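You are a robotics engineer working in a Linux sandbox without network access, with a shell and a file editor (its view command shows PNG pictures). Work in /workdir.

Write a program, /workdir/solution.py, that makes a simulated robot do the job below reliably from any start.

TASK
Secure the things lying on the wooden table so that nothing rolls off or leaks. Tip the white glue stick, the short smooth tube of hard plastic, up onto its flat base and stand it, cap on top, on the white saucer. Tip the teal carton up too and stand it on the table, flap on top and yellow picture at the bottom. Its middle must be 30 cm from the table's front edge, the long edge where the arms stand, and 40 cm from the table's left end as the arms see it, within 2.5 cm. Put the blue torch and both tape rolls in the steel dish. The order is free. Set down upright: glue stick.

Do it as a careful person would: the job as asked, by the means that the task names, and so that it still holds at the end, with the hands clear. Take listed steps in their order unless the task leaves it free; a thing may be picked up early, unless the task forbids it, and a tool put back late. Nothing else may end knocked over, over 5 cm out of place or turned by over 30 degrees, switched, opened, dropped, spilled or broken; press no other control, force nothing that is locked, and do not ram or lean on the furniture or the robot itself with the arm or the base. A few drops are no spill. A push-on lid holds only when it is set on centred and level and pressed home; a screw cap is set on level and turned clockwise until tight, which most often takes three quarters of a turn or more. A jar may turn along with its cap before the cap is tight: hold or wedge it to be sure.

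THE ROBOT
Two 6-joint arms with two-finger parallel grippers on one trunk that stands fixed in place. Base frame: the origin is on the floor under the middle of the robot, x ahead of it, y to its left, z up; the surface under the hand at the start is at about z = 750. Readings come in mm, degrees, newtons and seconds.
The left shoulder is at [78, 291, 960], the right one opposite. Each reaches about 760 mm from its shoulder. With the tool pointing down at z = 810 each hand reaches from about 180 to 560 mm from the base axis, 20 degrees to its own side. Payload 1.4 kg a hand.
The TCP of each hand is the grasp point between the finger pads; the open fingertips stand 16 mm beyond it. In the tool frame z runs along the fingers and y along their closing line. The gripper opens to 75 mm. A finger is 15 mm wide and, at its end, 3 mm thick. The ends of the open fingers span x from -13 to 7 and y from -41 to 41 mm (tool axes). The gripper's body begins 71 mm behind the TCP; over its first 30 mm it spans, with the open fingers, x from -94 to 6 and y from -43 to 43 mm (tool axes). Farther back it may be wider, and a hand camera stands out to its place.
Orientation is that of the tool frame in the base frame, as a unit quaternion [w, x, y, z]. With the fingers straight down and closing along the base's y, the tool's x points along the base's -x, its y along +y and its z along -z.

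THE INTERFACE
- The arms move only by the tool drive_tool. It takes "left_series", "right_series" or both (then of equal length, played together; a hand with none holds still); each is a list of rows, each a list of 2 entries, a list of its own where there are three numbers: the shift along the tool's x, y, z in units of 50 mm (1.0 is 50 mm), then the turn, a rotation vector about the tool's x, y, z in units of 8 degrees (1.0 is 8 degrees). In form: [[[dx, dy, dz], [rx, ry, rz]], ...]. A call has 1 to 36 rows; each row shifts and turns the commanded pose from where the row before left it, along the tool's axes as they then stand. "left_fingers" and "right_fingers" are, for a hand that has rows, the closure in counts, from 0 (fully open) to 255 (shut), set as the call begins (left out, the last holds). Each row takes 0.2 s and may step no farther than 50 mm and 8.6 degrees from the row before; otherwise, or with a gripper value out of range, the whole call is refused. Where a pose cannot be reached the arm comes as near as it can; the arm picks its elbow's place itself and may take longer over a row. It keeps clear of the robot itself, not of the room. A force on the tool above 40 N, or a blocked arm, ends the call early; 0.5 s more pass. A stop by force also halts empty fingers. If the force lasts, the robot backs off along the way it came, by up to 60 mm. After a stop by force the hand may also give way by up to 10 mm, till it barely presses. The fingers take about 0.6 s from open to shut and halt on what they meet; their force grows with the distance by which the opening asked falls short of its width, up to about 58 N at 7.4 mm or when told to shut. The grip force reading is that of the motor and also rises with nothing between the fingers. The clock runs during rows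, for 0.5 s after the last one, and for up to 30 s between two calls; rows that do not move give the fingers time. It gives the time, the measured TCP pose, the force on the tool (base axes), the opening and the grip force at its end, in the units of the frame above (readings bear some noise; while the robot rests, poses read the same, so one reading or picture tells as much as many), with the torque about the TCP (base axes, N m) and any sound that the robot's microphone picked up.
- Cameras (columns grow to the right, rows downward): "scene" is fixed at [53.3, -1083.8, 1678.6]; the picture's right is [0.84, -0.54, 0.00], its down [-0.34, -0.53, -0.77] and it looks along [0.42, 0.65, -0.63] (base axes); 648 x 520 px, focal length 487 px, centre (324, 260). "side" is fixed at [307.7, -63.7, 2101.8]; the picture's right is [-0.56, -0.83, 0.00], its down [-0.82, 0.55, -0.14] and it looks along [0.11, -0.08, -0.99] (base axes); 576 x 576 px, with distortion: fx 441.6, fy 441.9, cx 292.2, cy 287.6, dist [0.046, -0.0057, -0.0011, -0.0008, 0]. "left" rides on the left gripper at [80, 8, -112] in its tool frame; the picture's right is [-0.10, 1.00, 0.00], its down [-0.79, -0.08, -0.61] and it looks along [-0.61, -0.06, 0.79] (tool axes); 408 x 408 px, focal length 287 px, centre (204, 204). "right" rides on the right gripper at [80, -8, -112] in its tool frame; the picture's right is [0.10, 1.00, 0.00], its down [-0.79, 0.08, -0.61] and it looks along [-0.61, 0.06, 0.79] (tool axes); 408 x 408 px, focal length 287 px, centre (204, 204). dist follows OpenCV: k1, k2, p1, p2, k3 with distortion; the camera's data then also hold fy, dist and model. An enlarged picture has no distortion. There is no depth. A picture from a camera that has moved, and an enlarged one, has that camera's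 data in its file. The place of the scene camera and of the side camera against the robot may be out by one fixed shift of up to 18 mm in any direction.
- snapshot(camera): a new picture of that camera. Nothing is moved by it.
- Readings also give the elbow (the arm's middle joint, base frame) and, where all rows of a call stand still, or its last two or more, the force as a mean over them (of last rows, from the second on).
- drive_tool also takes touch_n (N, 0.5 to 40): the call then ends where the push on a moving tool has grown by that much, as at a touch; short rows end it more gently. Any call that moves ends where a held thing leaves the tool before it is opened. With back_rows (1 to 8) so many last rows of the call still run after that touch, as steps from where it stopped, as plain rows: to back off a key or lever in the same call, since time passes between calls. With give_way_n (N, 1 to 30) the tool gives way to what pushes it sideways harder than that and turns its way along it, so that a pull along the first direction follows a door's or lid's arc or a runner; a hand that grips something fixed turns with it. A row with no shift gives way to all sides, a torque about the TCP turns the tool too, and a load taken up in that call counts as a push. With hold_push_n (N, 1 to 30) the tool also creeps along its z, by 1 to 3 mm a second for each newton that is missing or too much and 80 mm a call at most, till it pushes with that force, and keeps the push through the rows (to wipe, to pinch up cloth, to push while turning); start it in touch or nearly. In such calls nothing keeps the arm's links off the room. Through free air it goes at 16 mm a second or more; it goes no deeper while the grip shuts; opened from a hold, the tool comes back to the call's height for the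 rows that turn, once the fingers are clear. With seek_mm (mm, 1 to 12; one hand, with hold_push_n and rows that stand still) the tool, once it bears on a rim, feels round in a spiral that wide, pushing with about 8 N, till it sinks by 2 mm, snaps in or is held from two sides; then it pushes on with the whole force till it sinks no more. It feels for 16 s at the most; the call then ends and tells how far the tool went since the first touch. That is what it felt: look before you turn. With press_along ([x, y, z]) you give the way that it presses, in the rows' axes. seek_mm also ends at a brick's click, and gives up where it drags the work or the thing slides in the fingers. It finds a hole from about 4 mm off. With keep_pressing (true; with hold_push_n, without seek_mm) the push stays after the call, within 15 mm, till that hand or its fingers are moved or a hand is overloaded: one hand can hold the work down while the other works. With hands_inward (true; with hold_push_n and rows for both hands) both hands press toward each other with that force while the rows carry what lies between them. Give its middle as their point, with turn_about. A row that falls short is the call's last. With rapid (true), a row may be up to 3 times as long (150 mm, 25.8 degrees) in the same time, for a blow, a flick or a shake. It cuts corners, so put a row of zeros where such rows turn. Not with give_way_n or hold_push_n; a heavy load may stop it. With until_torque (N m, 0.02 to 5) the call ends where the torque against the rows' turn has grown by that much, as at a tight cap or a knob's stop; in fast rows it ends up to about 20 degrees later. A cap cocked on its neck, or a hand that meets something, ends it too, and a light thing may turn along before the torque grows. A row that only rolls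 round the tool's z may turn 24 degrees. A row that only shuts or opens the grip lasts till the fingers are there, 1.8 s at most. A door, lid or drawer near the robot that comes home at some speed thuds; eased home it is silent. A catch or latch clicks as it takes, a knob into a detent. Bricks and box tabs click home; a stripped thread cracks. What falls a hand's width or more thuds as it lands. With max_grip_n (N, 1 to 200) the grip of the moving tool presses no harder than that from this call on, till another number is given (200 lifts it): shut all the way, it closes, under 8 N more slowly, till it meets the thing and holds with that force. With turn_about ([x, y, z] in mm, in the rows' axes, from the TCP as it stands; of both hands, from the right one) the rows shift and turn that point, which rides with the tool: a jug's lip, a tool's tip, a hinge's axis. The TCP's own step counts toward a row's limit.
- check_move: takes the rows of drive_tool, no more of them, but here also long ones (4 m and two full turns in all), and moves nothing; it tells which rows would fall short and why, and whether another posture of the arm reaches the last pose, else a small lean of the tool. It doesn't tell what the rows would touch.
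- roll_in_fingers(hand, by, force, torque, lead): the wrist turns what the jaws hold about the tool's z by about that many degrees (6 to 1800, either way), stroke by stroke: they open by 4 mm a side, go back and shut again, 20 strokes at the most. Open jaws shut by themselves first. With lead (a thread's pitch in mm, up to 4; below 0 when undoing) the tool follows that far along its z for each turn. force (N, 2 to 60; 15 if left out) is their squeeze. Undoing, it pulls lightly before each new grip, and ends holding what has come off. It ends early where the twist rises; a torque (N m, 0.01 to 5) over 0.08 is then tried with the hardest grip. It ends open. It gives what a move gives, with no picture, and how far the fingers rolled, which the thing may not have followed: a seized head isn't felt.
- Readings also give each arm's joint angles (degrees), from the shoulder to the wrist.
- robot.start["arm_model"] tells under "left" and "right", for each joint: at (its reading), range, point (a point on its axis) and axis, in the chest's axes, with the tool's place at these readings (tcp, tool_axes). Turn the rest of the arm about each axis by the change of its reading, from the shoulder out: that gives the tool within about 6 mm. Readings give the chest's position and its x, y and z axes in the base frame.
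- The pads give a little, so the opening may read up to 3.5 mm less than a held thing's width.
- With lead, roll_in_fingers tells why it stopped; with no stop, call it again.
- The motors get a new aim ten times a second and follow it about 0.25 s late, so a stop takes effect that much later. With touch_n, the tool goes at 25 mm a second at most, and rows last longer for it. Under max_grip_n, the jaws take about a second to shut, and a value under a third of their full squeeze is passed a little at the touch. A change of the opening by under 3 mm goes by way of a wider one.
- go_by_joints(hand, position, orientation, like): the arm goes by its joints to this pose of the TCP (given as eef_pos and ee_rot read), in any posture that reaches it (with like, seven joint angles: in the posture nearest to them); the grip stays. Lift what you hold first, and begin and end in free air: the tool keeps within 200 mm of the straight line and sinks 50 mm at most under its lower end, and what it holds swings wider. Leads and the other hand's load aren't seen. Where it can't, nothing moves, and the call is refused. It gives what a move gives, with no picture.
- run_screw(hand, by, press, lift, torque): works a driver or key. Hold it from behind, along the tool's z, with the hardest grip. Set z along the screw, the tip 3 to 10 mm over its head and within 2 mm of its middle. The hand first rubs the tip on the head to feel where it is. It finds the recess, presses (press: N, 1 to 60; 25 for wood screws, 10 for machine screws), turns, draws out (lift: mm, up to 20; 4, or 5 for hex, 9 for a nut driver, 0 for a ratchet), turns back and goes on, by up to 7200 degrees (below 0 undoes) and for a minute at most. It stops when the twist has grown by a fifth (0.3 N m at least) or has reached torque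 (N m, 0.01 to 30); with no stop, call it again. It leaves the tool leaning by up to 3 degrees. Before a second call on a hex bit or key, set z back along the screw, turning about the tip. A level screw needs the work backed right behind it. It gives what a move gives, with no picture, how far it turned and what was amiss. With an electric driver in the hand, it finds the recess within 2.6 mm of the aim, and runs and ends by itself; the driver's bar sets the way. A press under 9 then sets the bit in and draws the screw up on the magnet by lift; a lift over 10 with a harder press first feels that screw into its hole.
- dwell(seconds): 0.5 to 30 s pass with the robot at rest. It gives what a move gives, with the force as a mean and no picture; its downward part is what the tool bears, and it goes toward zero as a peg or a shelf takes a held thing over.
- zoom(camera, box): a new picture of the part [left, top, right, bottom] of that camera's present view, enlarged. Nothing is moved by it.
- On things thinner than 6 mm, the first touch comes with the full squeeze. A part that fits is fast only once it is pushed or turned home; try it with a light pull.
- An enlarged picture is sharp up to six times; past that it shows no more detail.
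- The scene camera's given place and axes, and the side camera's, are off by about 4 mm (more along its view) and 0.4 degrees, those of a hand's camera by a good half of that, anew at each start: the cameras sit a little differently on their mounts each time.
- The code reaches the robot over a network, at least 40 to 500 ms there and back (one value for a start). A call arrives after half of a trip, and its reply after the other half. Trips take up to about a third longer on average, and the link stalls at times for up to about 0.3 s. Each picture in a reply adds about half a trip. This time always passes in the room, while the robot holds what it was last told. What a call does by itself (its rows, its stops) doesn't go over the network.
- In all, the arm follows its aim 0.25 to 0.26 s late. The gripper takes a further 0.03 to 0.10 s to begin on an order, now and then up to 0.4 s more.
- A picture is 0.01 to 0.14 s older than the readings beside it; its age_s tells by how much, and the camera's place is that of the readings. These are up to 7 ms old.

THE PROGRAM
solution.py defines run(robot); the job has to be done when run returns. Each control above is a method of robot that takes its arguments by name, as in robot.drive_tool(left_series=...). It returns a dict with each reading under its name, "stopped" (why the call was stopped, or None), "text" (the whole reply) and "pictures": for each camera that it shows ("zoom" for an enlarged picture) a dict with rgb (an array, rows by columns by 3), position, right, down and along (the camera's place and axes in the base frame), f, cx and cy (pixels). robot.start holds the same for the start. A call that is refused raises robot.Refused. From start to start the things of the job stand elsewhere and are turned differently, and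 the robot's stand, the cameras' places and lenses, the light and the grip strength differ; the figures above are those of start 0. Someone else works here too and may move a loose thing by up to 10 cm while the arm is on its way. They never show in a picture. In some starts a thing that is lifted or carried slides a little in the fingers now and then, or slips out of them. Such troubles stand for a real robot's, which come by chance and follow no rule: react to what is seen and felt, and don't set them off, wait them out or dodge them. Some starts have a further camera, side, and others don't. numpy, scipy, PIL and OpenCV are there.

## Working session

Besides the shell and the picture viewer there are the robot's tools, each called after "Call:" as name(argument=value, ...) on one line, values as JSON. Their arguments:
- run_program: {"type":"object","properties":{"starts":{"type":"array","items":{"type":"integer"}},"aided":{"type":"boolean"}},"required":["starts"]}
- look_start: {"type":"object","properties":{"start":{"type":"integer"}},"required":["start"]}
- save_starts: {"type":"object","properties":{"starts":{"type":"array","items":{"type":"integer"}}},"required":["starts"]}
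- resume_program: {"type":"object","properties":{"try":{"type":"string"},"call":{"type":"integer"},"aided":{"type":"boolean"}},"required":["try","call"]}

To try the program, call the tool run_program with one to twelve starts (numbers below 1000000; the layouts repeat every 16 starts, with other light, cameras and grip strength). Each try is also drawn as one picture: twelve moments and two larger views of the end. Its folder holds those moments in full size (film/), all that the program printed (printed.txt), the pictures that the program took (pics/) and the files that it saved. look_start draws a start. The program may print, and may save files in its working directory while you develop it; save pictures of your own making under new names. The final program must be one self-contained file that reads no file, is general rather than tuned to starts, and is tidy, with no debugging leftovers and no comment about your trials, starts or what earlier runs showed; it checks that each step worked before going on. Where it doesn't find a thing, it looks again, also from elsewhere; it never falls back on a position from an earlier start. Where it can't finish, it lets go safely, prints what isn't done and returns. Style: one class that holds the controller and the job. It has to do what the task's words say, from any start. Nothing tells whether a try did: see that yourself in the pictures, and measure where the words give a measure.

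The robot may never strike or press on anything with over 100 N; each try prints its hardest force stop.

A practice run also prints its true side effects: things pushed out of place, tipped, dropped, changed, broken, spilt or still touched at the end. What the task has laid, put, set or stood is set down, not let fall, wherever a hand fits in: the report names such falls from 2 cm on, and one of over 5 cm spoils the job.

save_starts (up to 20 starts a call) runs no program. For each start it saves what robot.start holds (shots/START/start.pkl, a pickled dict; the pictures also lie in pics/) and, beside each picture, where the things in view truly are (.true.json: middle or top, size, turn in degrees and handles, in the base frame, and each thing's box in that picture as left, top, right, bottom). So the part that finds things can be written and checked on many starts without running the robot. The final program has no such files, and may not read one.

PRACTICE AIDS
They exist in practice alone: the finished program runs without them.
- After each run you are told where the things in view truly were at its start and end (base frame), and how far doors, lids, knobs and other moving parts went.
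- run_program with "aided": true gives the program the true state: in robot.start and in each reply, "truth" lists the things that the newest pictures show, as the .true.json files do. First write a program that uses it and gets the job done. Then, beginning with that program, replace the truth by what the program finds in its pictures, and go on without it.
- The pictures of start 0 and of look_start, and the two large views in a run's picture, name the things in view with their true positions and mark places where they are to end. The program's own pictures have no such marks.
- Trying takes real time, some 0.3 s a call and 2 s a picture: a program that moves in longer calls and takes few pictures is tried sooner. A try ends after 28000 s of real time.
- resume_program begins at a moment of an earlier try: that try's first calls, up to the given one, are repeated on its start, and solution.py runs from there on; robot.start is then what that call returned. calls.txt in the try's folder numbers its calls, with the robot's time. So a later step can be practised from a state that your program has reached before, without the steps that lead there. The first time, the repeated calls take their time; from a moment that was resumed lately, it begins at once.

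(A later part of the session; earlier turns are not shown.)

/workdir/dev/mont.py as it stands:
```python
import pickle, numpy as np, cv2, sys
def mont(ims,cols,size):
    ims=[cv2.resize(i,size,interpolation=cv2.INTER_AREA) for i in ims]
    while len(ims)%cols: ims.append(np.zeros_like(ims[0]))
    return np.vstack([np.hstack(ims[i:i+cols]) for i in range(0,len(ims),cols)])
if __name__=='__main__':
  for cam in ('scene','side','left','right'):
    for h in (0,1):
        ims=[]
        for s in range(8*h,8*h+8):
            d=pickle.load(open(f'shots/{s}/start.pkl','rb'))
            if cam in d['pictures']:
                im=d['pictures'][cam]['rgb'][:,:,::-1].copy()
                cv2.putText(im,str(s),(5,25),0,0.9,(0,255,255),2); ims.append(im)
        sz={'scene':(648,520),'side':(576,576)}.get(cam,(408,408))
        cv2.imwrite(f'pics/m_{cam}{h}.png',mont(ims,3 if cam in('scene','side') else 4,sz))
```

Call:
run_program(starts=[4211,5876,70125,83342,190735,250016])

```text
start 4211: the program ran to its end; ended at 721 s after 302 calls; force stops 0; side effects: none; picture: runs/023_start4211/film.png
truly, at the start (base frame, mm): glue stick middle [364.0, 168.0, 760.0], turned -90.0 degrees; saucer top [587.0, 167.0, 755.0], turned 11.0 degrees; cough syrup carton middle [450.0, 51.0, 771.0], turned 0.0 degrees; table top top [765.0, -200.0, 750.0], turned -90.0 degrees; pocket torch middle [486.0, 326.0, 767.0], turned 107.0 degrees; dressing dish top [380.0, -200.0, 754.0], turned -93.0 degrees; plaster tape roll middle [391.0, 107.0, 762.0], turned -89.0 degrees; plaster tape roll middle [321.0, -36.0, 762.0], turned -115.0 degrees; steel dressing dish middle [380.0, -200.0, 769.0], turned -93.0 degrees; glue stick cap middle [332.0, 168.0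, 760.0], turned -90.0 degrees; carton flap middle [450.0, 123.0, 771.0], turned to -0.0 degrees (shut 0.0, open 88.0); torch switch middle [486.0, 328.0, 784.0], slid to 0.0 (shut 0.0, open 8.0); saucer middle [587.0, 167.0, 759.0], turned 11.0 degrees; long wrapped bandage middle [616.0, -216.0, 762.0]
truly, at the end (base frame, mm): glue stick middle [590.0, 164.0, 791.0], turned 6.0 degrees; saucer top [587.0, 167.0, 755.0], turned 11.0 degrees; cough syrup carton middle [602.0, -6.0, 821.0], turned -140.0 degrees; table top top [765.0, -200.0, 750.0], turned -90.0 degrees; pocket torch middle [370.0, -203.0, 771.0], turned 90.0 degrees; dressing dish top [381.0, -199.0, 754.0], turned -91.0 degrees; plaster tape roll middle [405.0, -175.0, 766.0], turned 161.0 degrees; plaster tape roll middle [404.0, -224.0, 766.0], turned 112.0 degrees
truly, parts that move: carton flap turns from 0 (shut) to 88 (open) degrees: -0 at the start, -0 to -0 on the way, -0 at the end; torch switch slides from 0 (shut) to 8 (open) mm: 0 at the start, 0 to 0 on the way, -0 at the end; red latch turns from 0 (shut) to 70 (open) degrees: 0 at the start, 0 to 0 on the way, 0 at the end; clear case lid turns from 0 (shut) to 95 (open) degrees: -0 at the start, -0 to -0 on the way, -0 at the end; first-aid box lid turns from 0 (shut) to 90 (open) degrees: -0 at the start, -0 to -0 on the way, -0 at the end
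All is done.

start 5876: the program ran to its end; ended at 525 s after 224 calls; force stops 0; side effects: none; picture: runs/023_start5876/film.png
truly, at the start (base frame, mm): glue stick middle [313.0, 168.0, 760.0], turned -90.0 degrees; saucer top [533.0, 203.0, 755.0], turned 8.0 degrees; cough syrup carton middle [400.0, 51.0, 771.0], turned 0.0 degrees; table top top [715.0, -200.0, 750.0], turned -90.0 degrees; pocket torch middle [398.0, 359.0, 767.0], turned -27.0 degrees; dressing dish top [411.0, -116.0, 754.0], turned -9.0 degrees; plaster tape roll middle [327.0, 122.0, 762.0], turned 4.0 degrees; plaster tape roll middle [296.0, -14.0, 762.0], turned 3.0 degrees; glue stick cap middle [281.0, 168.0, 760.0], turned -90.0 degrees; torch switch middle [400.0, 358.0, 784.0], slid to 0.0 (shut 0.0, open 8.0); carton flap middle [400.0, 123.0, 771.0], turned to -0.0 degrees (shut 0.0, open 88.0); steel dressing dish middle [411.0, -116.0, 769.0], turned -9.0 degrees; saucer middle [533.0, 203.0, 759.0], turned 8.0 degrees; long wrapped bandage middle [566.0, -216.0, 762.0]
truly, at the end (base frame, mm): glue stick middle [534.0, 202.0, 791.0], turned 146.0 degrees; saucer top [533.0, 203.0, 755.0], turned 8.0 degrees; cough syrup carton middle [547.0, -3.0, 821.0], turned 170.0 degrees; table top top [715.0, -200.0, 750.0], turned -90.0 degrees; pocket torch middle [408.0, -105.0, 771.0], turned -7.0 degrees; dressing dish top [410.0, -116.0, 754.0], turned -9.0 degrees; plaster tape roll middle [384.0, -135.0, 766.0], turned -43.0 degrees; plaster tape roll middle [435.0, -143.0, 766.0], turned 53.0 degrees
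truly, parts that move: torch switch slides from 0 (shut) to 8 (open) mm: 0 at the start, 0 to 0 on the way, -0 at the end; carton flap turns from 0 (shut) to 88 (open) degrees: -0 at the start, -0 to -0 on the way, -0 at the end; clear case lid turns from 0 (shut) to 95 (open) degrees: -0 at the start, -0 to -0 on the way, -0 at the end; red latch turns from 0 (shut) to 70 (open) degrees: 0 at the start, 0 to 0 on the way, 0 at the end
All is done.

start 70125: the program ran to its end; ended at 786 s after 311 calls; force stops 0; side effects: none; picture: runs/023_start70125/film.png
truly, at the start (base frame, mm): glue stick middle [314.0, 168.0, 760.0], turned -90.0 degrees; saucer top [513.0, 188.0, 755.0], turned 84.0 degrees; cough syrup carton middle [400.0, 51.0, 771.0], turned 0.0 degrees; table top top [715.0, -200.0, 750.0], turned -90.0 degrees; pocket torch middle [353.0, 349.0, 767.0], turned -1.0 degrees; dressing dish top [404.0, -229.0, 754.0], turned 106.0 degrees; plaster tape roll middle [315.0, 94.0, 762.0], turned 47.0 degrees; plaster tape roll middle [324.0, -11.0, 762.0], turned 4.0 degrees; torch switch middle [356.0, 349.0, 784.0], slid to 0.0 (shut 0.0, open 8.0); glue stick cap middle [282.0, 168.0, 760.0], turned -90.0 degrees; carton flap middle [400.0, 123.0, 771.0], turned to -0.0 degrees (shut 0.0, open 88.0); steel dressing dish middle [404.0, -229.0, 769.0], turned 106.0 degrees; saucer middle [513.0, 188.0, 759.0], turned 84.0 degrees; long wrapped bandage middle [566.0, -216.0, 762.0]
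truly, at the end (base frame, mm): glue stick middle [514.0, 188.0, 791.0], turned 94.0 degrees; saucer top [513.0, 188.0, 755.0], turned 84.0 degrees; cough syrup carton middle [549.0, 2.0, 821.0], turned -180.0 degrees; table top top [715.0, -200.0, 750.0], turned -90.0 degrees; pocket torch middle [394.0, -229.0, 771.0], turned -78.0 degrees; dressing dish top [406.0, -230.0, 754.0], turned 105.0 degrees; plaster tape roll middle [424.0, -206.0, 766.0], turned -70.0 degrees; plaster tape roll middle [435.0, -252.0, 766.0], turned -73.0 degrees
truly, parts that move: torch switch slides from 0 (shut) to 8 (open) mm: 0 at the start, 0 to 0 on the way, -0 at the end; carton flap turns from 0 (shut) to 88 (open) degrees: -0 at the start, -0 to -0 on the way, -0 at the end; clear case lid turns from 0 (shut) to 95 (open) degrees: -0 at the start, -0 to -0 on the way, -0 at the end; red latch turns from 0 (shut) to 70 (open) degrees: 0 at the start, 0 to 0 on the way, 0 at the end; first-aid box lid turns from 0 (shut) to 90 (open) degrees: -0 at the start, -0 to -0 on the way, -0 at the end
Trouble: the torch isn't where it was.
All is done.

start 83342: the program ran to its end; ended at 913 s after 372 calls; force stops 0; side effects: none; picture: runs/023_start83342/film.png
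truly, at the start (base frame, mm): glue stick middle [364.0, 168.0, 760.0], turned -90.0 degrees; saucer top [621.0, 171.0, 755.0], turned -12.0 degrees; cough syrup carton middle [450.0, 51.0, 771.0], turned 0.0 degrees; table top top [765.0, -200.0, 750.0], turned -90.0 degrees; pocket torch middle [352.0, 333.0, 767.0], turned -22.0 degrees; dressing dish top [386.0, -216.0, 754.0], turned 132.0 degrees; plaster tape roll middle [347.0, 7.0, 762.0], turned -75.0 degrees; plaster tape roll middle [396.0, -65.0, 762.0], turned -105.0 degrees; glue stick cap middle [332.0, 168.0, 760.0], turned -90.0 degrees; steel dressing dish middle [386.0, -216.0, 769.0], turned 132.0 degrees; carton flap middle [450.0, 123.0, 771.0], turned to -0.0 degrees (shut 0.0, open 88.0); torch switch middle [355.0, 332.0, 784.0], slid to 0.0 (shut 0.0, open 8.0); long wrapped bandage middle [616.0, -216.0, 762.0]; saucer middle [621.0, 171.0, 759.0], turned -12.0 degrees
truly, at the end (base frame, mm): glue stick middle [624.0, 170.0, 791.0], turned 100.0 degrees; saucer top [621.0, 171.0, 755.0], turned -12.0 degrees; cough syrup carton middle [602.0, -4.0, 821.0], turned -171.0 degrees; table top top [765.0, -200.0, 750.0], turned -90.0 degrees; pocket torch middle [393.0, -207.0, 771.0], turned -47.0 degrees; dressing dish top [386.0, -217.0, 754.0], turned 133.0 degrees; plaster tape roll middle [387.0, -251.0, 766.0], turned -59.0 degrees; plaster tape roll middle [351.0, -211.0, 766.0], turned -153.0 degrees
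truly, parts that move: carton flap turns from 0 (shut) to 88 (open) degrees: -0 at the start, -0 to -0 on the way, -0 at the end; torch switch slides from 0 (shut) to 8 (open) mm: 0 at the start, 0 to 0 on the way, -0 at the end; red latch turns from 0 (shut) to 70 (open) degrees: 0 at the start, 0 to 0 on the way, 0 at the end; clear case lid turns from 0 (shut) to 95 (open) degrees: -0 at the start, -0 to -0 on the way, -0 at the end; first-aid box lid turns from 0 (shut) to 90 (open) degrees: -0 at the start, -0 to -0 on the way, -0 at the end
Trouble: the glue stick doesn't come to rest where it should.
Trouble: the glue stick doesn't come to rest where it should.
All is done.

start 190735: the program ran to its end; ended at 595 s after 259 calls; force stops 0; side effects: none; picture: runs/023_start190735/film.png
truly, at the start (base frame, mm): glue stick middle [314.0, 168.0, 760.0], turned -90.0 degrees; saucer top [552.0, 175.0, 755.0], turned 180.0 degrees; cough syrup carton middle [400.0, 51.0, 771.0], turned 0.0 degrees; table top top [715.0, -200.0, 750.0], turned -90.0 degrees; pocket torch middle [475.0, 353.0, 767.0], turned 111.0 degrees; dressing dish top [411.0, -223.0, 754.0], turned 165.0 degrees; plaster tape roll middle [303.0, 5.0, 762.0], turned -102.0 degrees; plaster tape roll middle [275.0, -109.0, 762.0], turned 90.0 degrees; glue stick cap middle [282.0, 168.0, 760.0], turned -90.0 degrees; carton flap middle [400.0, 123.0, 771.0], turned to -0.0 degrees (shut 0.0, open 88.0); torch switch middle [475.0, 355.0, 784.0], slid to 0.0 (shut 0.0, open 8.0); saucer middle [552.0, 175.0, 759.0], turned 180.0 degrees; steel dressing dish middle [411.0, -223.0, 769.0], turned 165.0 degrees; long wrapped bandage middle [566.0, -216.0,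 762.0]; long gauze roll middle [718.0, 140.0, 763.0]
truly, at the end (base frame, mm): glue stick middle [556.0, 178.0, 791.0], turned 128.0 degrees; saucer top [552.0, 175.0, 755.0], turned 180.0 degrees; cough syrup carton middle [544.0, -9.0, 821.0], turned -60.0 degrees; table top top [715.0, -200.0, 750.0], turned -90.0 degrees; pocket torch middle [409.0, -212.0, 771.0], turned -13.0 degrees; dressing dish top [411.0, -224.0, 754.0], turned 165.0 degrees; plaster tape roll middle [430.0, -253.0, 766.0], turned -173.0 degrees; plaster tape roll middle [382.0, -240.0, 766.0], turned 85.0 degrees
truly, parts that move: carton flap turns from 0 (shut) to 88 (open) degrees: -0 at the start, -0 to -0 on the way, -0 at the end; torch switch slides from 0 (shut) to 8 (open) mm: 0 at the start, 0 to 0 on the way, -0 at the end; clear case lid turns from 0 (shut) to 95 (open) degrees: -0 at the start, -0 to -0 on the way, -0 at the end; red latch turns from 0 (shut) to 70 (open) degrees: 0 at the start, 0 to 0 on the way, 0 at the end; first-aid box lid turns from 0 (shut) to 90 (open) degrees: -0 at the start, -0 to -0 on the way, -0 at the end
All is done.

start 250016: the program ran to its end; ended at 596 s after 271 calls; force stops 0; side effects: none; picture: runs/023_start250016/film.png
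truly, at the start (base frame, mm): glue stick middle [314.0, 118.0, 760.0], turned -90.0 degrees; saucer top [577.0, 160.0, 755.0], turned 32.0 degrees; cough syrup carton middle [400.0, 1.0, 771.0], turned 0.0 degrees; table top top [715.0, -250.0, 750.0], turned -90.0 degrees; pocket torch middle [366.0, 213.0, 767.0], turned -145.0 degrees; dressing dish top [368.0, -242.0, 754.0], turned -78.0 degrees; plaster tape roll middle [282.0, -17.0, 762.0], turned -157.0 degrees; plaster tape roll middle [263.0, -93.0, 762.0], turned 74.0 degrees; torch switch middle [364.0, 212.0, 784.0], slid to 0.0 (shut 0.0, open 8.0); glue stick cap middle [282.0, 118.0, 760.0], turned -90.0 degrees; carton flap middle [400.0, 73.0, 771.0], turned to -0.0 degrees (shut 0.0, open 88.0); steel dressing dish middle [368.0, -242.0, 769.0], turned -78.0 degrees; saucer middle [577.0, 160.0, 759.0], turned 32.0 degrees; long wrapped bandage middle [566.0, -266.0, 762.0]
truly, at the end (base frame, mm): glue stick middle [579.0, 161.0, 791.0], turned 118.0 degrees; saucer top [577.0, 160.0, 755.0], turned 32.0 degrees; cough syrup carton middle [540.0, -52.0, 821.0], turned 170.0 degrees; table top top [715.0, -250.0, 750.0], turned -90.0 degrees; pocket torch middle [373.0, -242.0, 771.0], turned 103.0 degrees; dressing dish top [383.0, -239.0, 754.0], turned -76.0 degrees; plaster tape roll middle [411.0, -248.0, 766.0], turned 98.0 degrees; plaster tape roll middle [400.0, -212.0, 766.0], turned 35.0 degrees
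truly, parts that move: torch switch slides from 0 (shut) to 8 (open) mm: 0 at the start, 0 to 0 on the way, 0 at the end; carton flap turns from 0 (shut) to 88 (open) degrees: -0 at the start, -0 to -0 on the way, -0 at the end; clear case lid turns from 0 (shut) to 95 (open) degrees: -0 at the start, -0 to -0 on the way, -0 at the end; red latch turns from 0 (shut) to 70 (open) degrees: 0 at the start, 0 to 0 on the way, 0 at the end; first-aid box lid turns from 0 (shut) to 90 (open) degrees: -0 at the start, -0 to -0 on the way, -0 at the end
Trouble: the torch isn't where it was.
All is done.
```

View /workdir/runs/023_start83342/film.png

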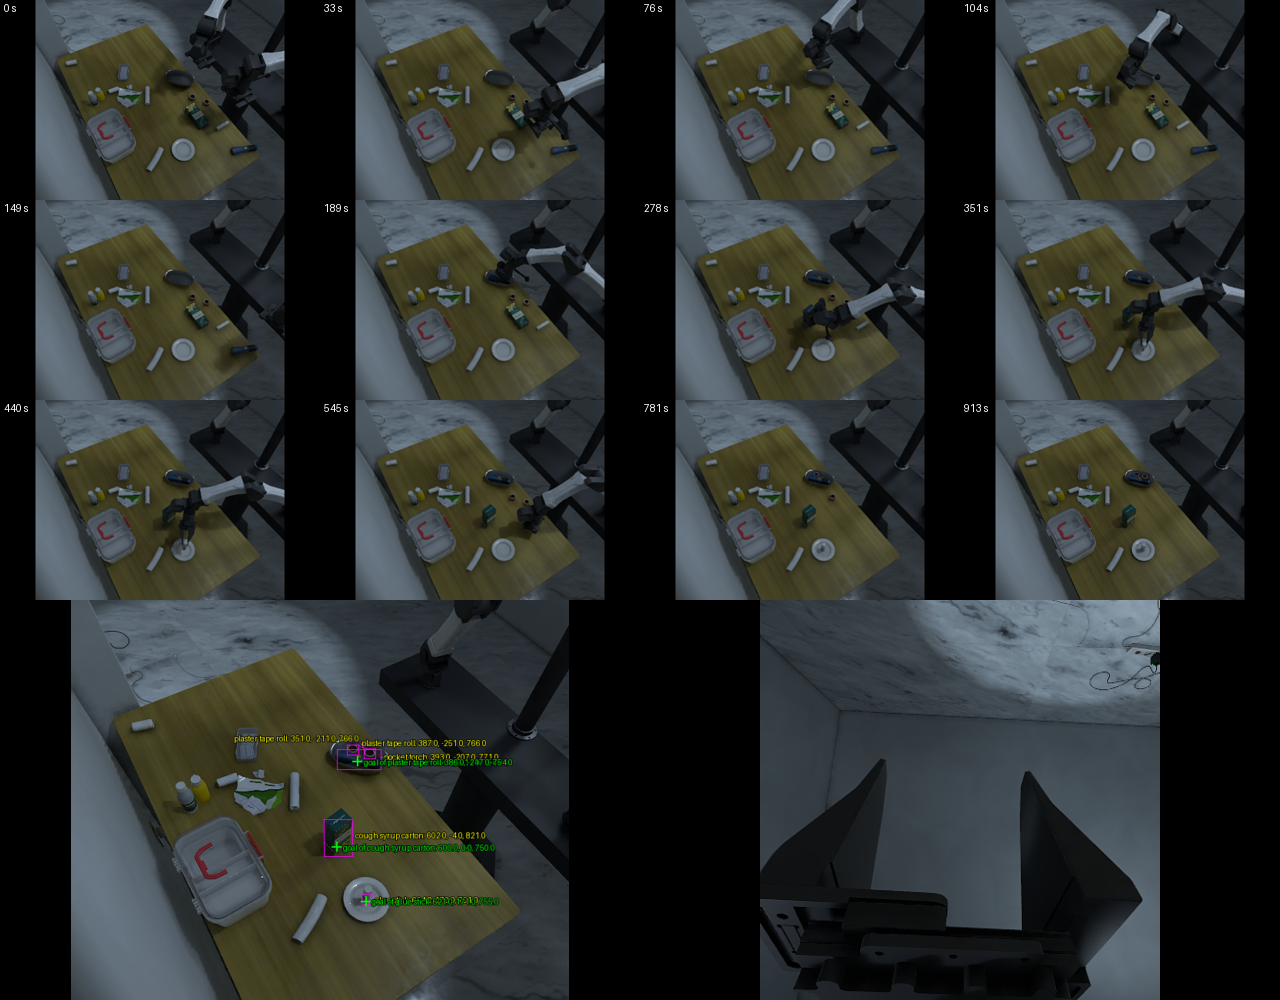

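```bash
cd /workdir; awk '$1>195' runs/023_start83342/calls.txt | awk '{printf "%s:%s%s ", $1, substr($4,1,1), ($1%10==0? "("$2")":"")}'; echo; cat dev/mp.py; ls runs/023_start83342/pics | tail -5
```

```text
196:d 197:z 198:z 199:z 200:z(490.8) 201:z 202:z 203:d 204:d 205:z 206:d 207:d 208:d 209:d 210:d(528.5) 211:d 212:d 213:d 214:d 215:z 216:d 217:d 218:d 219:d 220:d(546.1) 221:d 222:d 223:d 224:d 225:d 226:d 227:g 228:d 229:z 230:z(565.3) 231:z 232:z 233:z 234:z 235:d 236:d 237:z 238:d 239:d 240:d(601.1) 241:d 242:d 243:d 244:d 245:d 246:d 247:d 248:z 249:d 250:d(624.3) 251:d 252:d 253:d 254:d 255:d 256:d 257:d 258:d 259:d 260:d(644.4) 261:g 262:d 263:z 264:z 265:z 266:z 267:z 268:z 269:z 270:d(665.3) 271:d 272:z 273:z 274:d 275:z 276:z 277:d 278:g 279:d 280:d(711.3) 281:d 282:z 283:d 284:d 285:d 286:d 287:d 288:d 289:d 290:d(731.6) 291:d 292:z 293:d 294:d 295:d 296:d 297:d 298:d 299:d 300:d(749.0) 301:d 302:d 303:d 304:d 305:d 306:d 307:z 308:d 309:g 310:d(772.0) 311:z 312:z 313:z 314:z 315:z 316:z 317:z 318:d 319:d 320:z(791.0) 321:z 322:d 323:z 324:z 325:d 326:g 327:d 328:d 329:d 330:z(823.4) 331:d 332:d 333:d 334:d 335:d 336:d 337:d 338:d 339:z 340:d(843.2) 341:d 342:d 343:d 344:d 345:d 346:d 347:d 348:d 349:d 350:d(858.9) 351:d 352:z 353:d 354:g 355:d 356:z 357:z 358:z 359:z 360:z(875.9) 361:z 362:z 363:d 364:d 365:z 366:z 367:d 368:z 369:z 370:d(906.4) 371:g 372:d 
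# montage of a plain run's pictures by call number: mp.py RUN:START n...
import cv2,sys,glob,numpy as np
from mont import mont
r,s=sys.argv[1].split(':'); d=f'/workdir/runs/{int(r):03d}_start{s}'
calls=[int(l.split()[0]) for l in open(d+'/calls.txt') if 'zoom' in l]
fs=sorted(glob.glob(d+'/pics/*_zoom.png'),key=lambda f:int(f.split('/')[-1].split('_')[0])); F=dict(zip(calls,fs))
ims=[]
for n in map(int,sys.argv[2:]):
    im=cv2.imread(F[n]); im=np.uint8(np.clip(im*1.6,0,255)); cv2.putText(im,str(n),(4,20),0,.7,(0,255,255),2); ims.append(im)
cols=min(len(ims),3 if len(ims)<=6 else 4); sz=min(1800//cols,600)
cv2.imwrite('/workdir/pics/t.png',mont(ims,cols,(sz,sz)))
414_zoom.png
416_zoom.json
416_zoom.png
417_zoom.json
417_zoom.png
```

```bash
cd /workdir; ls; wc -l solution.py; cmp solution.py dev/core23.py && echo same; ls runs | tail -20
```

```text
__pycache__
dev
pics
runs
shots
solution.py
start0
1487 solution.py
same
020_start112
020_start113
020_start114
020_start115
020_start116
020_start117
020_start118
021_start111
021_start119
021_start120
021_start121
021_start122
021_start123
022_start111
023_start190735
023_start250016
023_start4211
023_start5876
023_start70125
023_start83342
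```

Call:
run_program(starts=[311009,420018,533333,640006,777799,888888])

```text
start 311009: the program ran to its end; ended at 665 s after 330 calls; force stops 0; side effects: none; picture: runs/024_start311009/film.png
truly, at the start (base frame, mm): glue stick middle [264.0, 118.0, 760.0], turned -90.0 degrees; saucer top [524.0, 133.0, 755.0], turned 153.0 degrees; cough syrup carton middle [350.0, 1.0, 771.0], turned 0.0 degrees; table top top [665.0, -250.0, 750.0], turned -90.0 degrees; pocket torch middle [431.0, 291.0, 767.0], turned -139.0 degrees; dressing dish top [371.0, -201.0, 754.0], turned -51.0 degrees; plaster tape roll middle [238.0, -50.0, 762.0], turned 137.0 degrees; plaster tape roll middle [213.0, -133.0, 762.0], turned -7.0 degrees; torch switch middle [429.0, 290.0, 784.0], slid to 0.0 (shut 0.0, open 8.0); steel dressing dish middle [371.0, -201.0, 769.0], turned -51.0 degrees; carton flap middle [350.0, 73.0, 771.0], turned to -0.0 degrees (shut 0.0, open 88.0); glue stick cap middle [232.0, 118.0, 760.0], turned -90.0 degrees; saucer middle [524.0, 133.0, 759.0], turned 153.0 degrees; long wrapped bandage middle [516.0, -266.0, 762.0]; long gauze roll middle [668.0, 90.0, 763.0]; red latch middle [710.0, -113.0, 848.0], turned to 0.0 degrees (shut 0.0, open 70.0)
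truly, at the end (base frame, mm): glue stick middle [525.0, 131.0, 791.0], turned 97.0 degrees; saucer top [524.0, 133.0, 755.0], turned 153.0 degrees; cough syrup carton middle [499.0, -46.0, 821.0], turned -111.0 degrees; table top top [665.0, -250.0, 750.0], turned -90.0 degrees; pocket torch middle [384.0, -200.0, 771.0], turned 126.0 degrees; dressing dish top [373.0, -203.0, 754.0], turned -51.0 degrees; plaster tape roll middle [371.0, -236.0, 766.0], turned 94.0 degrees; plaster tape roll middle [341.0, -199.0, 766.0], turned -19.0 degrees
truly, parts that move: torch switch slides from 0 (shut) to 8 (open) mm: 0 at the start, 0 to 0 on the way, -0 at the end; carton flap turns from 0 (shut) to 88 (open) degrees: -0 at the start, -0 to -0 on the way, -0 at the end; red latch turns from 0 (shut) to 70 (open) degrees: 0 at the start, 0 to 0 on the way, 0 at the end; clear case lid turns from 0 (shut) to 95 (open) degrees: -0 at the start, -0 to -0 on the way, -0 at the end; first-aid box lid turns from 0 (shut) to 90 (open) degrees: -0 at the start, -0 to -0 on the way, -0 at the end
Trouble: the torch isn't where it was.
All is done.

start 420018: the program ran to its end; ended at 636 s after 274 calls; force stops 0; side effects: none; picture: runs/024_start420018/film.png
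truly, at the start (base frame, mm): glue stick middle [314.0, 68.0, 760.0], turned -90.0 degrees; saucer top [581.0, 178.0, 755.0], turned -3.0 degrees; cough syrup carton middle [400.0, -49.0, 771.0], turned 0.0 degrees; table top top [715.0, -300.0, 750.0], turned -90.0 degrees; pocket torch middle [417.0, 159.0, 767.0], turned -150.0 degrees; dressing dish top [430.0, -308.0, 754.0], turned 121.0 degrees; plaster tape roll middle [307.0, -28.0, 762.0], turned 111.0 degrees; plaster tape roll middle [282.0, -185.0, 762.0], turned -153.0 degrees; torch switch middle [415.0, 158.0, 784.0], slid to 0.0 (shut 0.0, open 8.0); glue stick cap middle [282.0, 68.0, 760.0], turned -90.0 degrees; carton flap middle [400.0, 23.0, 771.0], turned to -0.0 degrees (shut 0.0, open 88.0); steel dressing dish middle [430.0, -308.0, 769.0], turned 121.0 degrees; saucer middle [581.0, 178.0, 759.0], turned -3.0 degrees; long wrapped bandage middle [566.0, -316.0, 762.0]
truly, at the end (base frame, mm): glue stick middle [584.0, 184.0, 791.0], turned 126.0 degrees; saucer top [581.0, 178.0, 755.0], turned -3.0 degrees; cough syrup carton middle [553.0, -97.0, 821.0], turned -130.0 degrees; table top top [715.0, -300.0, 750.0], turned -90.0 degrees; pocket torch middle [423.0, -317.0, 771.0], turned 122.0 degrees; dressing dish top [431.0, -308.0, 754.0], turned 122.0 degrees; plaster tape roll middle [466.0, -324.0, 766.0], turned 122.0 degrees; plaster tape roll middle [442.0, -280.0, 766.0], turned 168.0 degrees
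truly, parts that move: torch switch slides from 0 (shut) to 8 (open) mm: 0 at the start, 0 to 0 on the way, -0 at the end; carton flap turns from 0 (shut) to 88 (open) degrees: -0 at the start, -0 to -0 on the way, -0 at the end; red latch turns from 0 (shut) to 70 (open) degrees: 0 at the start, 0 to 0 on the way, 0 at the end; clear case lid turns from 0 (shut) to 95 (open) degrees: -0 at the start, -0 to -0 on the way, -0 at the end; first-aid box lid turns from 0 (shut) to 90 (open) degrees: -0 at the start, -0 to -0 on the way, -0 at the end
All is done.

start 533333: the program ran to its end; ended at 584 s after 272 calls; force stops 0; side effects: none; picture: runs/024_start533333/film.png
truly, at the start (base frame, mm): glue stick middle [314.0, 118.0, 760.0], turned -90.0 degrees; saucer top [543.0, 140.0, 755.0], turned -179.0 degrees; cough syrup carton middle [400.0, 1.0, 771.0], turned 0.0 degrees; table top top [715.0, -250.0, 750.0], turned -90.0 degrees; pocket torch middle [366.0, 204.0, 767.0], turned 0.0 degrees; dressing dish top [364.0, -257.0, 754.0], turned 82.0 degrees; plaster tape roll middle [275.0, 43.0, 762.0], turned 98.0 degrees; plaster tape roll middle [332.0, -63.0, 762.0], turned 73.0 degrees; steel dressing dish middle [364.0, -257.0, 769.0], turned 82.0 degrees; glue stick cap middle [282.0, 118.0, 760.0], turned -90.0 degrees; torch switch middle [369.0, 204.0, 784.0], slid to 0.0 (shut 0.0, open 8.0); carton flap middle [400.0, 73.0, 771.0], turned to -0.0 degrees (shut 0.0, open 88.0); long wrapped bandage middle [566.0, -266.0, 762.0]; saucer middle [543.0, 140.0, 759.0], turned -179.0 degrees
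truly, at the end (base frame, mm): glue stick middle [544.0, 142.0, 791.0], turned 100.0 degrees; saucer top [543.0, 140.0, 755.0], turned -179.0 degrees; cough syrup carton middle [553.0, -53.0, 821.0], turned -149.0 degrees; table top top [715.0, -250.0, 750.0], turned -90.0 degrees; pocket torch middle [359.0, -263.0, 771.0], turned 86.0 degrees; dressing dish top [364.0, -258.0, 754.0], turned 82.0 degrees; plaster tape roll middle [275.0, 43.0, 762.0], turned 98.0 degrees; plaster tape roll middle [332.0, -63.0, 762.0], turned 73.0 degrees
truly, parts that move: torch switch slides from 0 (shut) to 8 (open) mm: 0 at the start, 0 to 0 on the way, 0 at the end; carton flap turns from 0 (shut) to 88 (open) degrees: -0 at the start, -0 to -0 on the way, -0 at the end; clear case lid turns from 0 (shut) to 95 (open) degrees: -0 at the start, -0 to -0 on the way, -0 at the end; red latch turns from 0 (shut) to 70 (open) degrees: 0 at the start, 0 to 0 on the way, 0 at the end; first-aid box lid turns from 0 (shut) to 90 (open) degrees: -0 at the start, -0 to -0 on the way, -0 at the end
Trouble: the right arm stopped: stopped in row 7 (right hand): the held thing left the tool; the commanded pose is now the measured one.
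Not done: tape roll, tape roll.

start 640006: the program ran to its end; ended at 714 s after 287 calls; force stops 0; side effects: none; picture: runs/024_start640006/film.png
truly, at the start (base frame, mm): glue stick middle [364.0, 168.0, 760.0], turned -90.0 degrees; saucer top [623.0, 219.0, 755.0], turned -45.0 degrees; cough syrup carton middle [450.0, 51.0, 771.0], turned 0.0 degrees; table top top [765.0, -200.0, 750.0], turned -90.0 degrees; pocket torch middle [392.0, 330.0, 767.0], turned 161.0 degrees; dressing dish top [439.0, -253.0, 754.0], turned -165.0 degrees; plaster tape roll middle [360.0, 42.0, 762.0], turned -31.0 degrees; plaster tape roll middle [321.0, -116.0, 762.0], turned -16.0 degrees; glue stick cap middle [332.0, 168.0, 760.0], turned -90.0 degrees; carton flap middle [450.0, 123.0, 771.0], turned to -0.0 degrees (shut 0.0, open 88.0); torch switch middle [390.0, 330.0, 784.0], slid to 0.0 (shut 0.0, open 8.0); steel dressing dish middle [439.0, -253.0, 769.0], turned -165.0 degrees; saucer middle [623.0, 219.0, 759.0], turned -45.0 degrees; long wrapped bandage middle [616.0, -216.0, 762.0]
truly, at the end (base frame, mm): glue stick middle [621.0, 227.0, 791.0], turned 28.0 degrees; saucer top [623.0, 219.0, 755.0], turned -45.0 degrees; cough syrup carton middle [599.0, -3.0, 821.0], turned -180.0 degrees; table top top [765.0, -200.0, 750.0], turned -90.0 degrees; pocket torch middle [448.0, -260.0, 771.0], turned -162.0 degrees; dressing dish top [441.0, -250.0, 754.0], turned -164.0 degrees; plaster tape roll middle [414.0, -234.0, 766.0], turned 161.0 degrees; plaster tape roll middle [460.0, -222.0, 766.0], turned -139.0 degrees
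truly, parts that move: carton flap turns from 0 (shut) to 88 (open) degrees: -0 at the start, -0 to -0 on the way, -0 at the end; torch switch slides from 0 (shut) to 8 (open) mm: 0 at the start, 0 to 0 on the way, -0 at the end; red latch turns from 0 (shut) to 70 (open) degrees: 0 at the start, 0 to 0 on the way, 0 at the end; clear case lid turns from 0 (shut) to 95 (open) degrees: -0 at the start, -0 to -0 on the way, -0 at the end; first-aid box lid turns from 0 (shut) to 90 (open) degrees: -0 at the start, -0 to -0 on the way, -0 at the end
All is done.

start 777799: the program ran to its end; ended at 680 s after 320 calls; force stops 0; side effects: none; picture: runs/024_start777799/film.png
truly, at the start (base frame, mm): glue stick middle [414.0, 118.0, 760.0], turned -90.0 degrees; saucer top [631.0, 123.0, 755.0], turned 6.0 degrees; cough syrup carton middle [500.0, 1.0, 771.0], turned 0.0 degrees; table top top [815.0, -250.0, 750.0], turned -90.0 degrees; pocket torch middle [527.0, 241.0, 767.0], turned 16.0 degrees; dressing dish top [465.0, -264.0, 754.0], turned -72.0 degrees; plaster tape roll middle [382.0, 35.0, 762.0], turned 65.0 degrees; plaster tape roll middle [385.0, -69.0, 762.0], turned 138.0 degrees; glue stick cap middle [382.0, 118.0, 760.0], turned -90.0 degrees; carton flap middle [500.0, 73.0, 771.0], turned to -0.0 degrees (shut 0.0, open 88.0); steel dressing dish middle [465.0, -264.0, 769.0], turned -72.0 degrees; torch switch middle [530.0, 241.0, 784.0], slid to 0.0 (shut 0.0, open 8.0); saucer middle [631.0, 123.0, 759.0], turned 6.0 degrees; long wrapped bandage middle [666.0, -266.0, 762.0]
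truly, at the end (base frame, mm): glue stick middle [625.0, 121.0, 791.0], turned 15.0 degrees; saucer top [631.0, 123.0, 755.0], turned 6.0 degrees; cough syrup carton middle [649.0, -49.0, 821.0], turned -141.0 degrees; table top top [815.0, -250.0, 750.0], turned -90.0 degrees; pocket torch middle [453.0, -263.0, 771.0], turned -74.0 degrees; dressing dish top [465.0, -263.0, 754.0], turned -72.0 degrees; plaster tape roll middle [476.0, -227.0, 766.0], turned -24.0 degrees; plaster tape roll middle [494.0, -271.0, 766.0], turned 49.0 degrees
truly, parts that move: carton flap turns from 0 (shut) to 88 (open) degrees: -0 at the start, -0 to -0 on the way, -0 at the end; torch switch slides from 0 (shut) to 8 (open) mm: 0 at the start, 0 to 0 on the way, -0 at the end; red latch turns from 0 (shut) to 70 (open) degrees: 0 at the start, 0 to 0 on the way, 0 at the end; clear case lid turns from 0 (shut) to 95 (open) degrees: -0 at the start, -0 to -0 on the way, -0 at the end; first-aid box lid turns from 0 (shut) to 90 (open) degrees: -0 at the start, -0 to -0 on the way, -0 at the end
All is done.

start 888888: the program ran to its end; ended at 545 s after 263 calls; force stops 0; side effects: none; picture: runs/024_start888888/film.png
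truly, at the start (base frame, mm): glue stick middle [314.0, 68.0, 760.0], turned -90.0 degrees; saucer top [569.0, 51.0, 755.0], turned -176.0 degrees; cough syrup carton middle [400.0, -49.0, 771.0], turned 0.0 degrees; table top top [715.0, -300.0, 750.0], turned -90.0 degrees; pocket torch middle [454.0, 213.0, 767.0], turned 123.0 degrees; dressing dish top [412.0, -321.0, 754.0], turned 1.0 degrees; plaster tape roll middle [321.0, -71.0, 762.0], turned 63.0 degrees; plaster tape roll middle [271.0, -250.0, 762.0], turned 155.0 degrees; glue stick cap middle [282.0, 68.0, 760.0], turned -90.0 degrees; carton flap middle [400.0, 23.0, 771.0], turned to -0.0 degrees (shut 0.0, open 88.0); steel dressing dish middle [412.0, -321.0, 769.0], turned 1.0 degrees; torch switch middle [452.0, 215.0, 784.0], slid to 0.0 (shut 0.0, open 8.0); long wrapped bandage middle [566.0, -316.0, 762.0]; saucer middle [569.0, 51.0, 759.0], turned -176.0 degrees; torn foil wrapper middle [662.0, -369.0, 753.0]; paper scrap middle [628.0, -433.0, 754.0]
truly, at the end (base frame, mm): glue stick middle [571.0, 52.0, 791.0], turned 80.0 degrees; saucer top [569.0, 51.0, 755.0], turned -176.0 degrees; cough syrup carton middle [545.0, -97.0, 821.0], turned -120.0 degrees; table top top [715.0, -300.0, 750.0], turned -90.0 degrees; pocket torch middle [408.0, -310.0, 771.0], turned 4.0 degrees; dressing dish top [413.0, -321.0, 754.0], turned 1.0 degrees; plaster tape roll middle [387.0, -344.0, 766.0], turned -27.0 degrees; plaster tape roll middle [436.0, -344.0, 766.0], turned 157.0 degrees
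truly, parts that move: carton flap turns from 0 (shut) to 88 (open) degrees: -0 at the start, -0 to -0 on the way, -0 at the end; torch switch slides from 0 (shut) to 8 (open) mm: 0 at the start, 0 to 0 on the way, -0 at the end; red latch turns from 0 (shut) to 70 (open) degrees: 0 at the start, 0 to 0 on the way, 0 at the end; clear case lid turns from 0 (shut) to 95 (open) degrees: -0 at the start, -0 to -0 on the way, -0 at the end; first-aid box lid turns from 0 (shut) to 90 (open) degrees: -0 at the start, -0 to -0 on the way, -0 at the end
All is done.
```

View /workdir/runs/024_start533333/film.png

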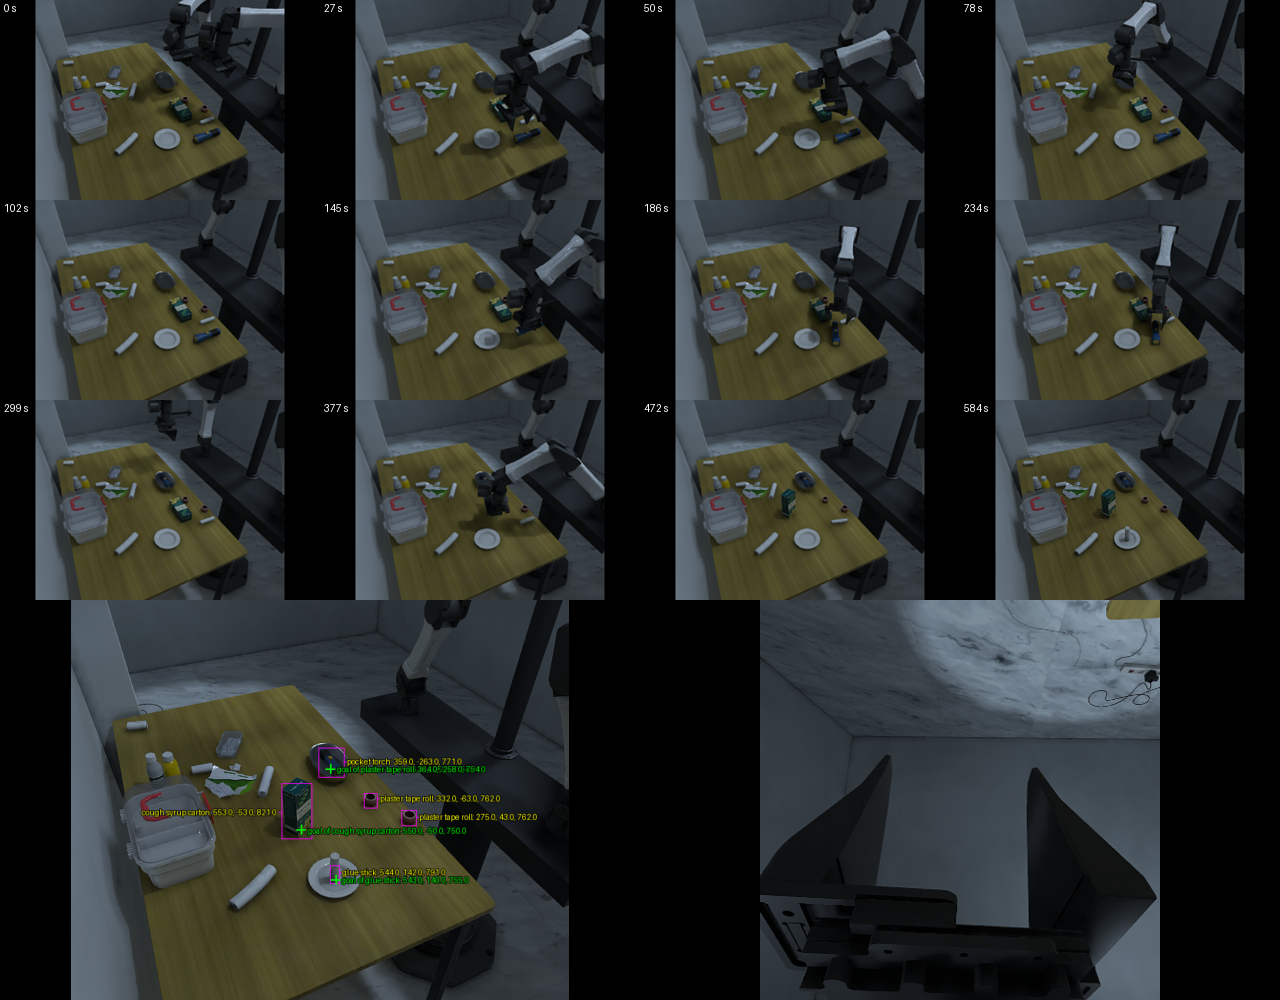

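```bash
cd /workdir; cat runs/024_start533333/printed.txt; cut -c1-150 runs/024_start533333/calls.txt | awk '{print}' | tail -130 | cut -c1-110
```

```text
Trouble: the right arm stopped: stopped in row 7 (right hand): the held thing left the tool; the commanded pose is now the measured one.
Not done: tape roll, tape roll.
143 317.6 s drive_tool
144 319.0 s drive_tool
145 320.9 s drive_tool
146 321.1 s zoom
147 322.7 s drive_tool
148 324.0 s drive_tool
149 325.4 s drive_tool
150 326.8 s drive_tool
151 328.1 s drive_tool
152 329.3 s drive_tool
153 330.5 s drive_tool
154 331.7 s drive_tool
155 333.2 s drive_tool
156 335.0 s drive_tool
157 339.7 s drive_tool
158 340.5 s go_by_joints
159 345.4 s drive_tool
160 345.5 s zoom
161 345.7 s zoom
162 345.9 s zoom
163 346.2 s zoom
164 357.6 s drive_tool
165 362.1 s drive_tool
166 362.2 s zoom
167 363.9 s drive_tool
168 365.1 s drive_tool
169 366.4 s drive_tool
170 367.8 s drive_tool
171 369.2 s drive_tool
172 370.5 s drive_tool
173 372.7 s drive_tool
174 374.7 s drive_tool
175 375.9 s drive_tool
176 377.2 s drive_tool
177 384.1 s drive_tool
178 384.2 s zoom
179 385.8 s drive_tool
180 387.0 s drive_tool
181 388.4 s drive_tool
182 389.6 s drive_tool
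183 390.9 s drive_tool
184 392.1 s drive_tool
185 393.3 s drive_tool
186 394.6 s drive_tool
187 395.8 s drive_tool
188 397.2 s drive_tool
189 399.2 s drive_tool
190 404.4 s drive_tool
191 405.2 s go_by_joints
192 410.1 s drive_tool
193 410.2 s zoom
194 410.5 s zoom
195 410.7 s zoom
196 411.1 s zoom
197 425.5 s drive_tool
198 429.0 s drive_tool
199 429.1 s zoom
200 431.2 s drive_tool
201 432.4 s drive_tool
202 433.6 s drive_tool
203 435.1 s drive_tool
204 436.5 s drive_tool
205 437.8 s drive_tool
206 439.0 s drive_tool
207 441.7 s drive_tool
208 443.7 s drive_tool
209 445.9 s drive_tool
210 446.0 s zoom
211 448.2 s drive_tool
212 449.7 s drive_tool
213 450.9 s drive_tool
214 452.1 s drive_tool
215 453.4 s drive_tool
216 455.1 s drive_tool
217 456.9 s drive_tool
218 458.3 s drive_tool
219 459.7 s drive_tool
220 461.5 s drive_tool
221 463.0 s drive_tool
222 466.6 s drive_tool
223 467.4 s go_by_joints
224 472.2 s drive_tool
225 472.3 s zoom
226 472.6 s zoom
227 472.9 s zoom
228 473.2 s zoom
229 486.8 s drive_tool
230 494.5 s drive_tool
231 494.6 s zoom
232 496.6 s drive_tool
233 497.9 s drive_tool
234 499.3 s drive_tool
235 500.7 s drive_tool
236 501.9 s drive_tool
237 503.2 s drive_tool
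238 505.8 s drive_tool
239 507.8 s drive_tool
240 515.4 s drive_tool
241 515.5 s zoom
242 517.5 s drive_tool
243 518.7 s drive_tool
244 519.9 s drive_tool
245 521.7 s drive_tool
246 523.1 s drive_tool
247 524.3 s drive_tool
248 525.5 s drive_tool
249 526.8 s drive_tool
250 528.6 s drive_tool
251 530.3 s drive_tool
252 531.7 s drive_tool
253 533.8 s drive_tool
254 535.2 s drive_tool
255 540.9 s drive_tool
256 541.8 s go_by_joints
257 546.4 s drive_tool
258 546.5 s zoom
259 546.8 s zoom
260 547.1 s zoom
261 547.4 s zoom
262 551.9 s zoom
263 557.0 s drive_tool
264 560.5 s drive_tool
265 560.6 s zoom
266 561.3 s zoom
267 564.3 s drive_tool
268 564.4 s zoom
269 565.0 s zoom
270 578.4 s drive_tool
271 579.2 s go_by_joints
272 584.0 s drive_tool
```

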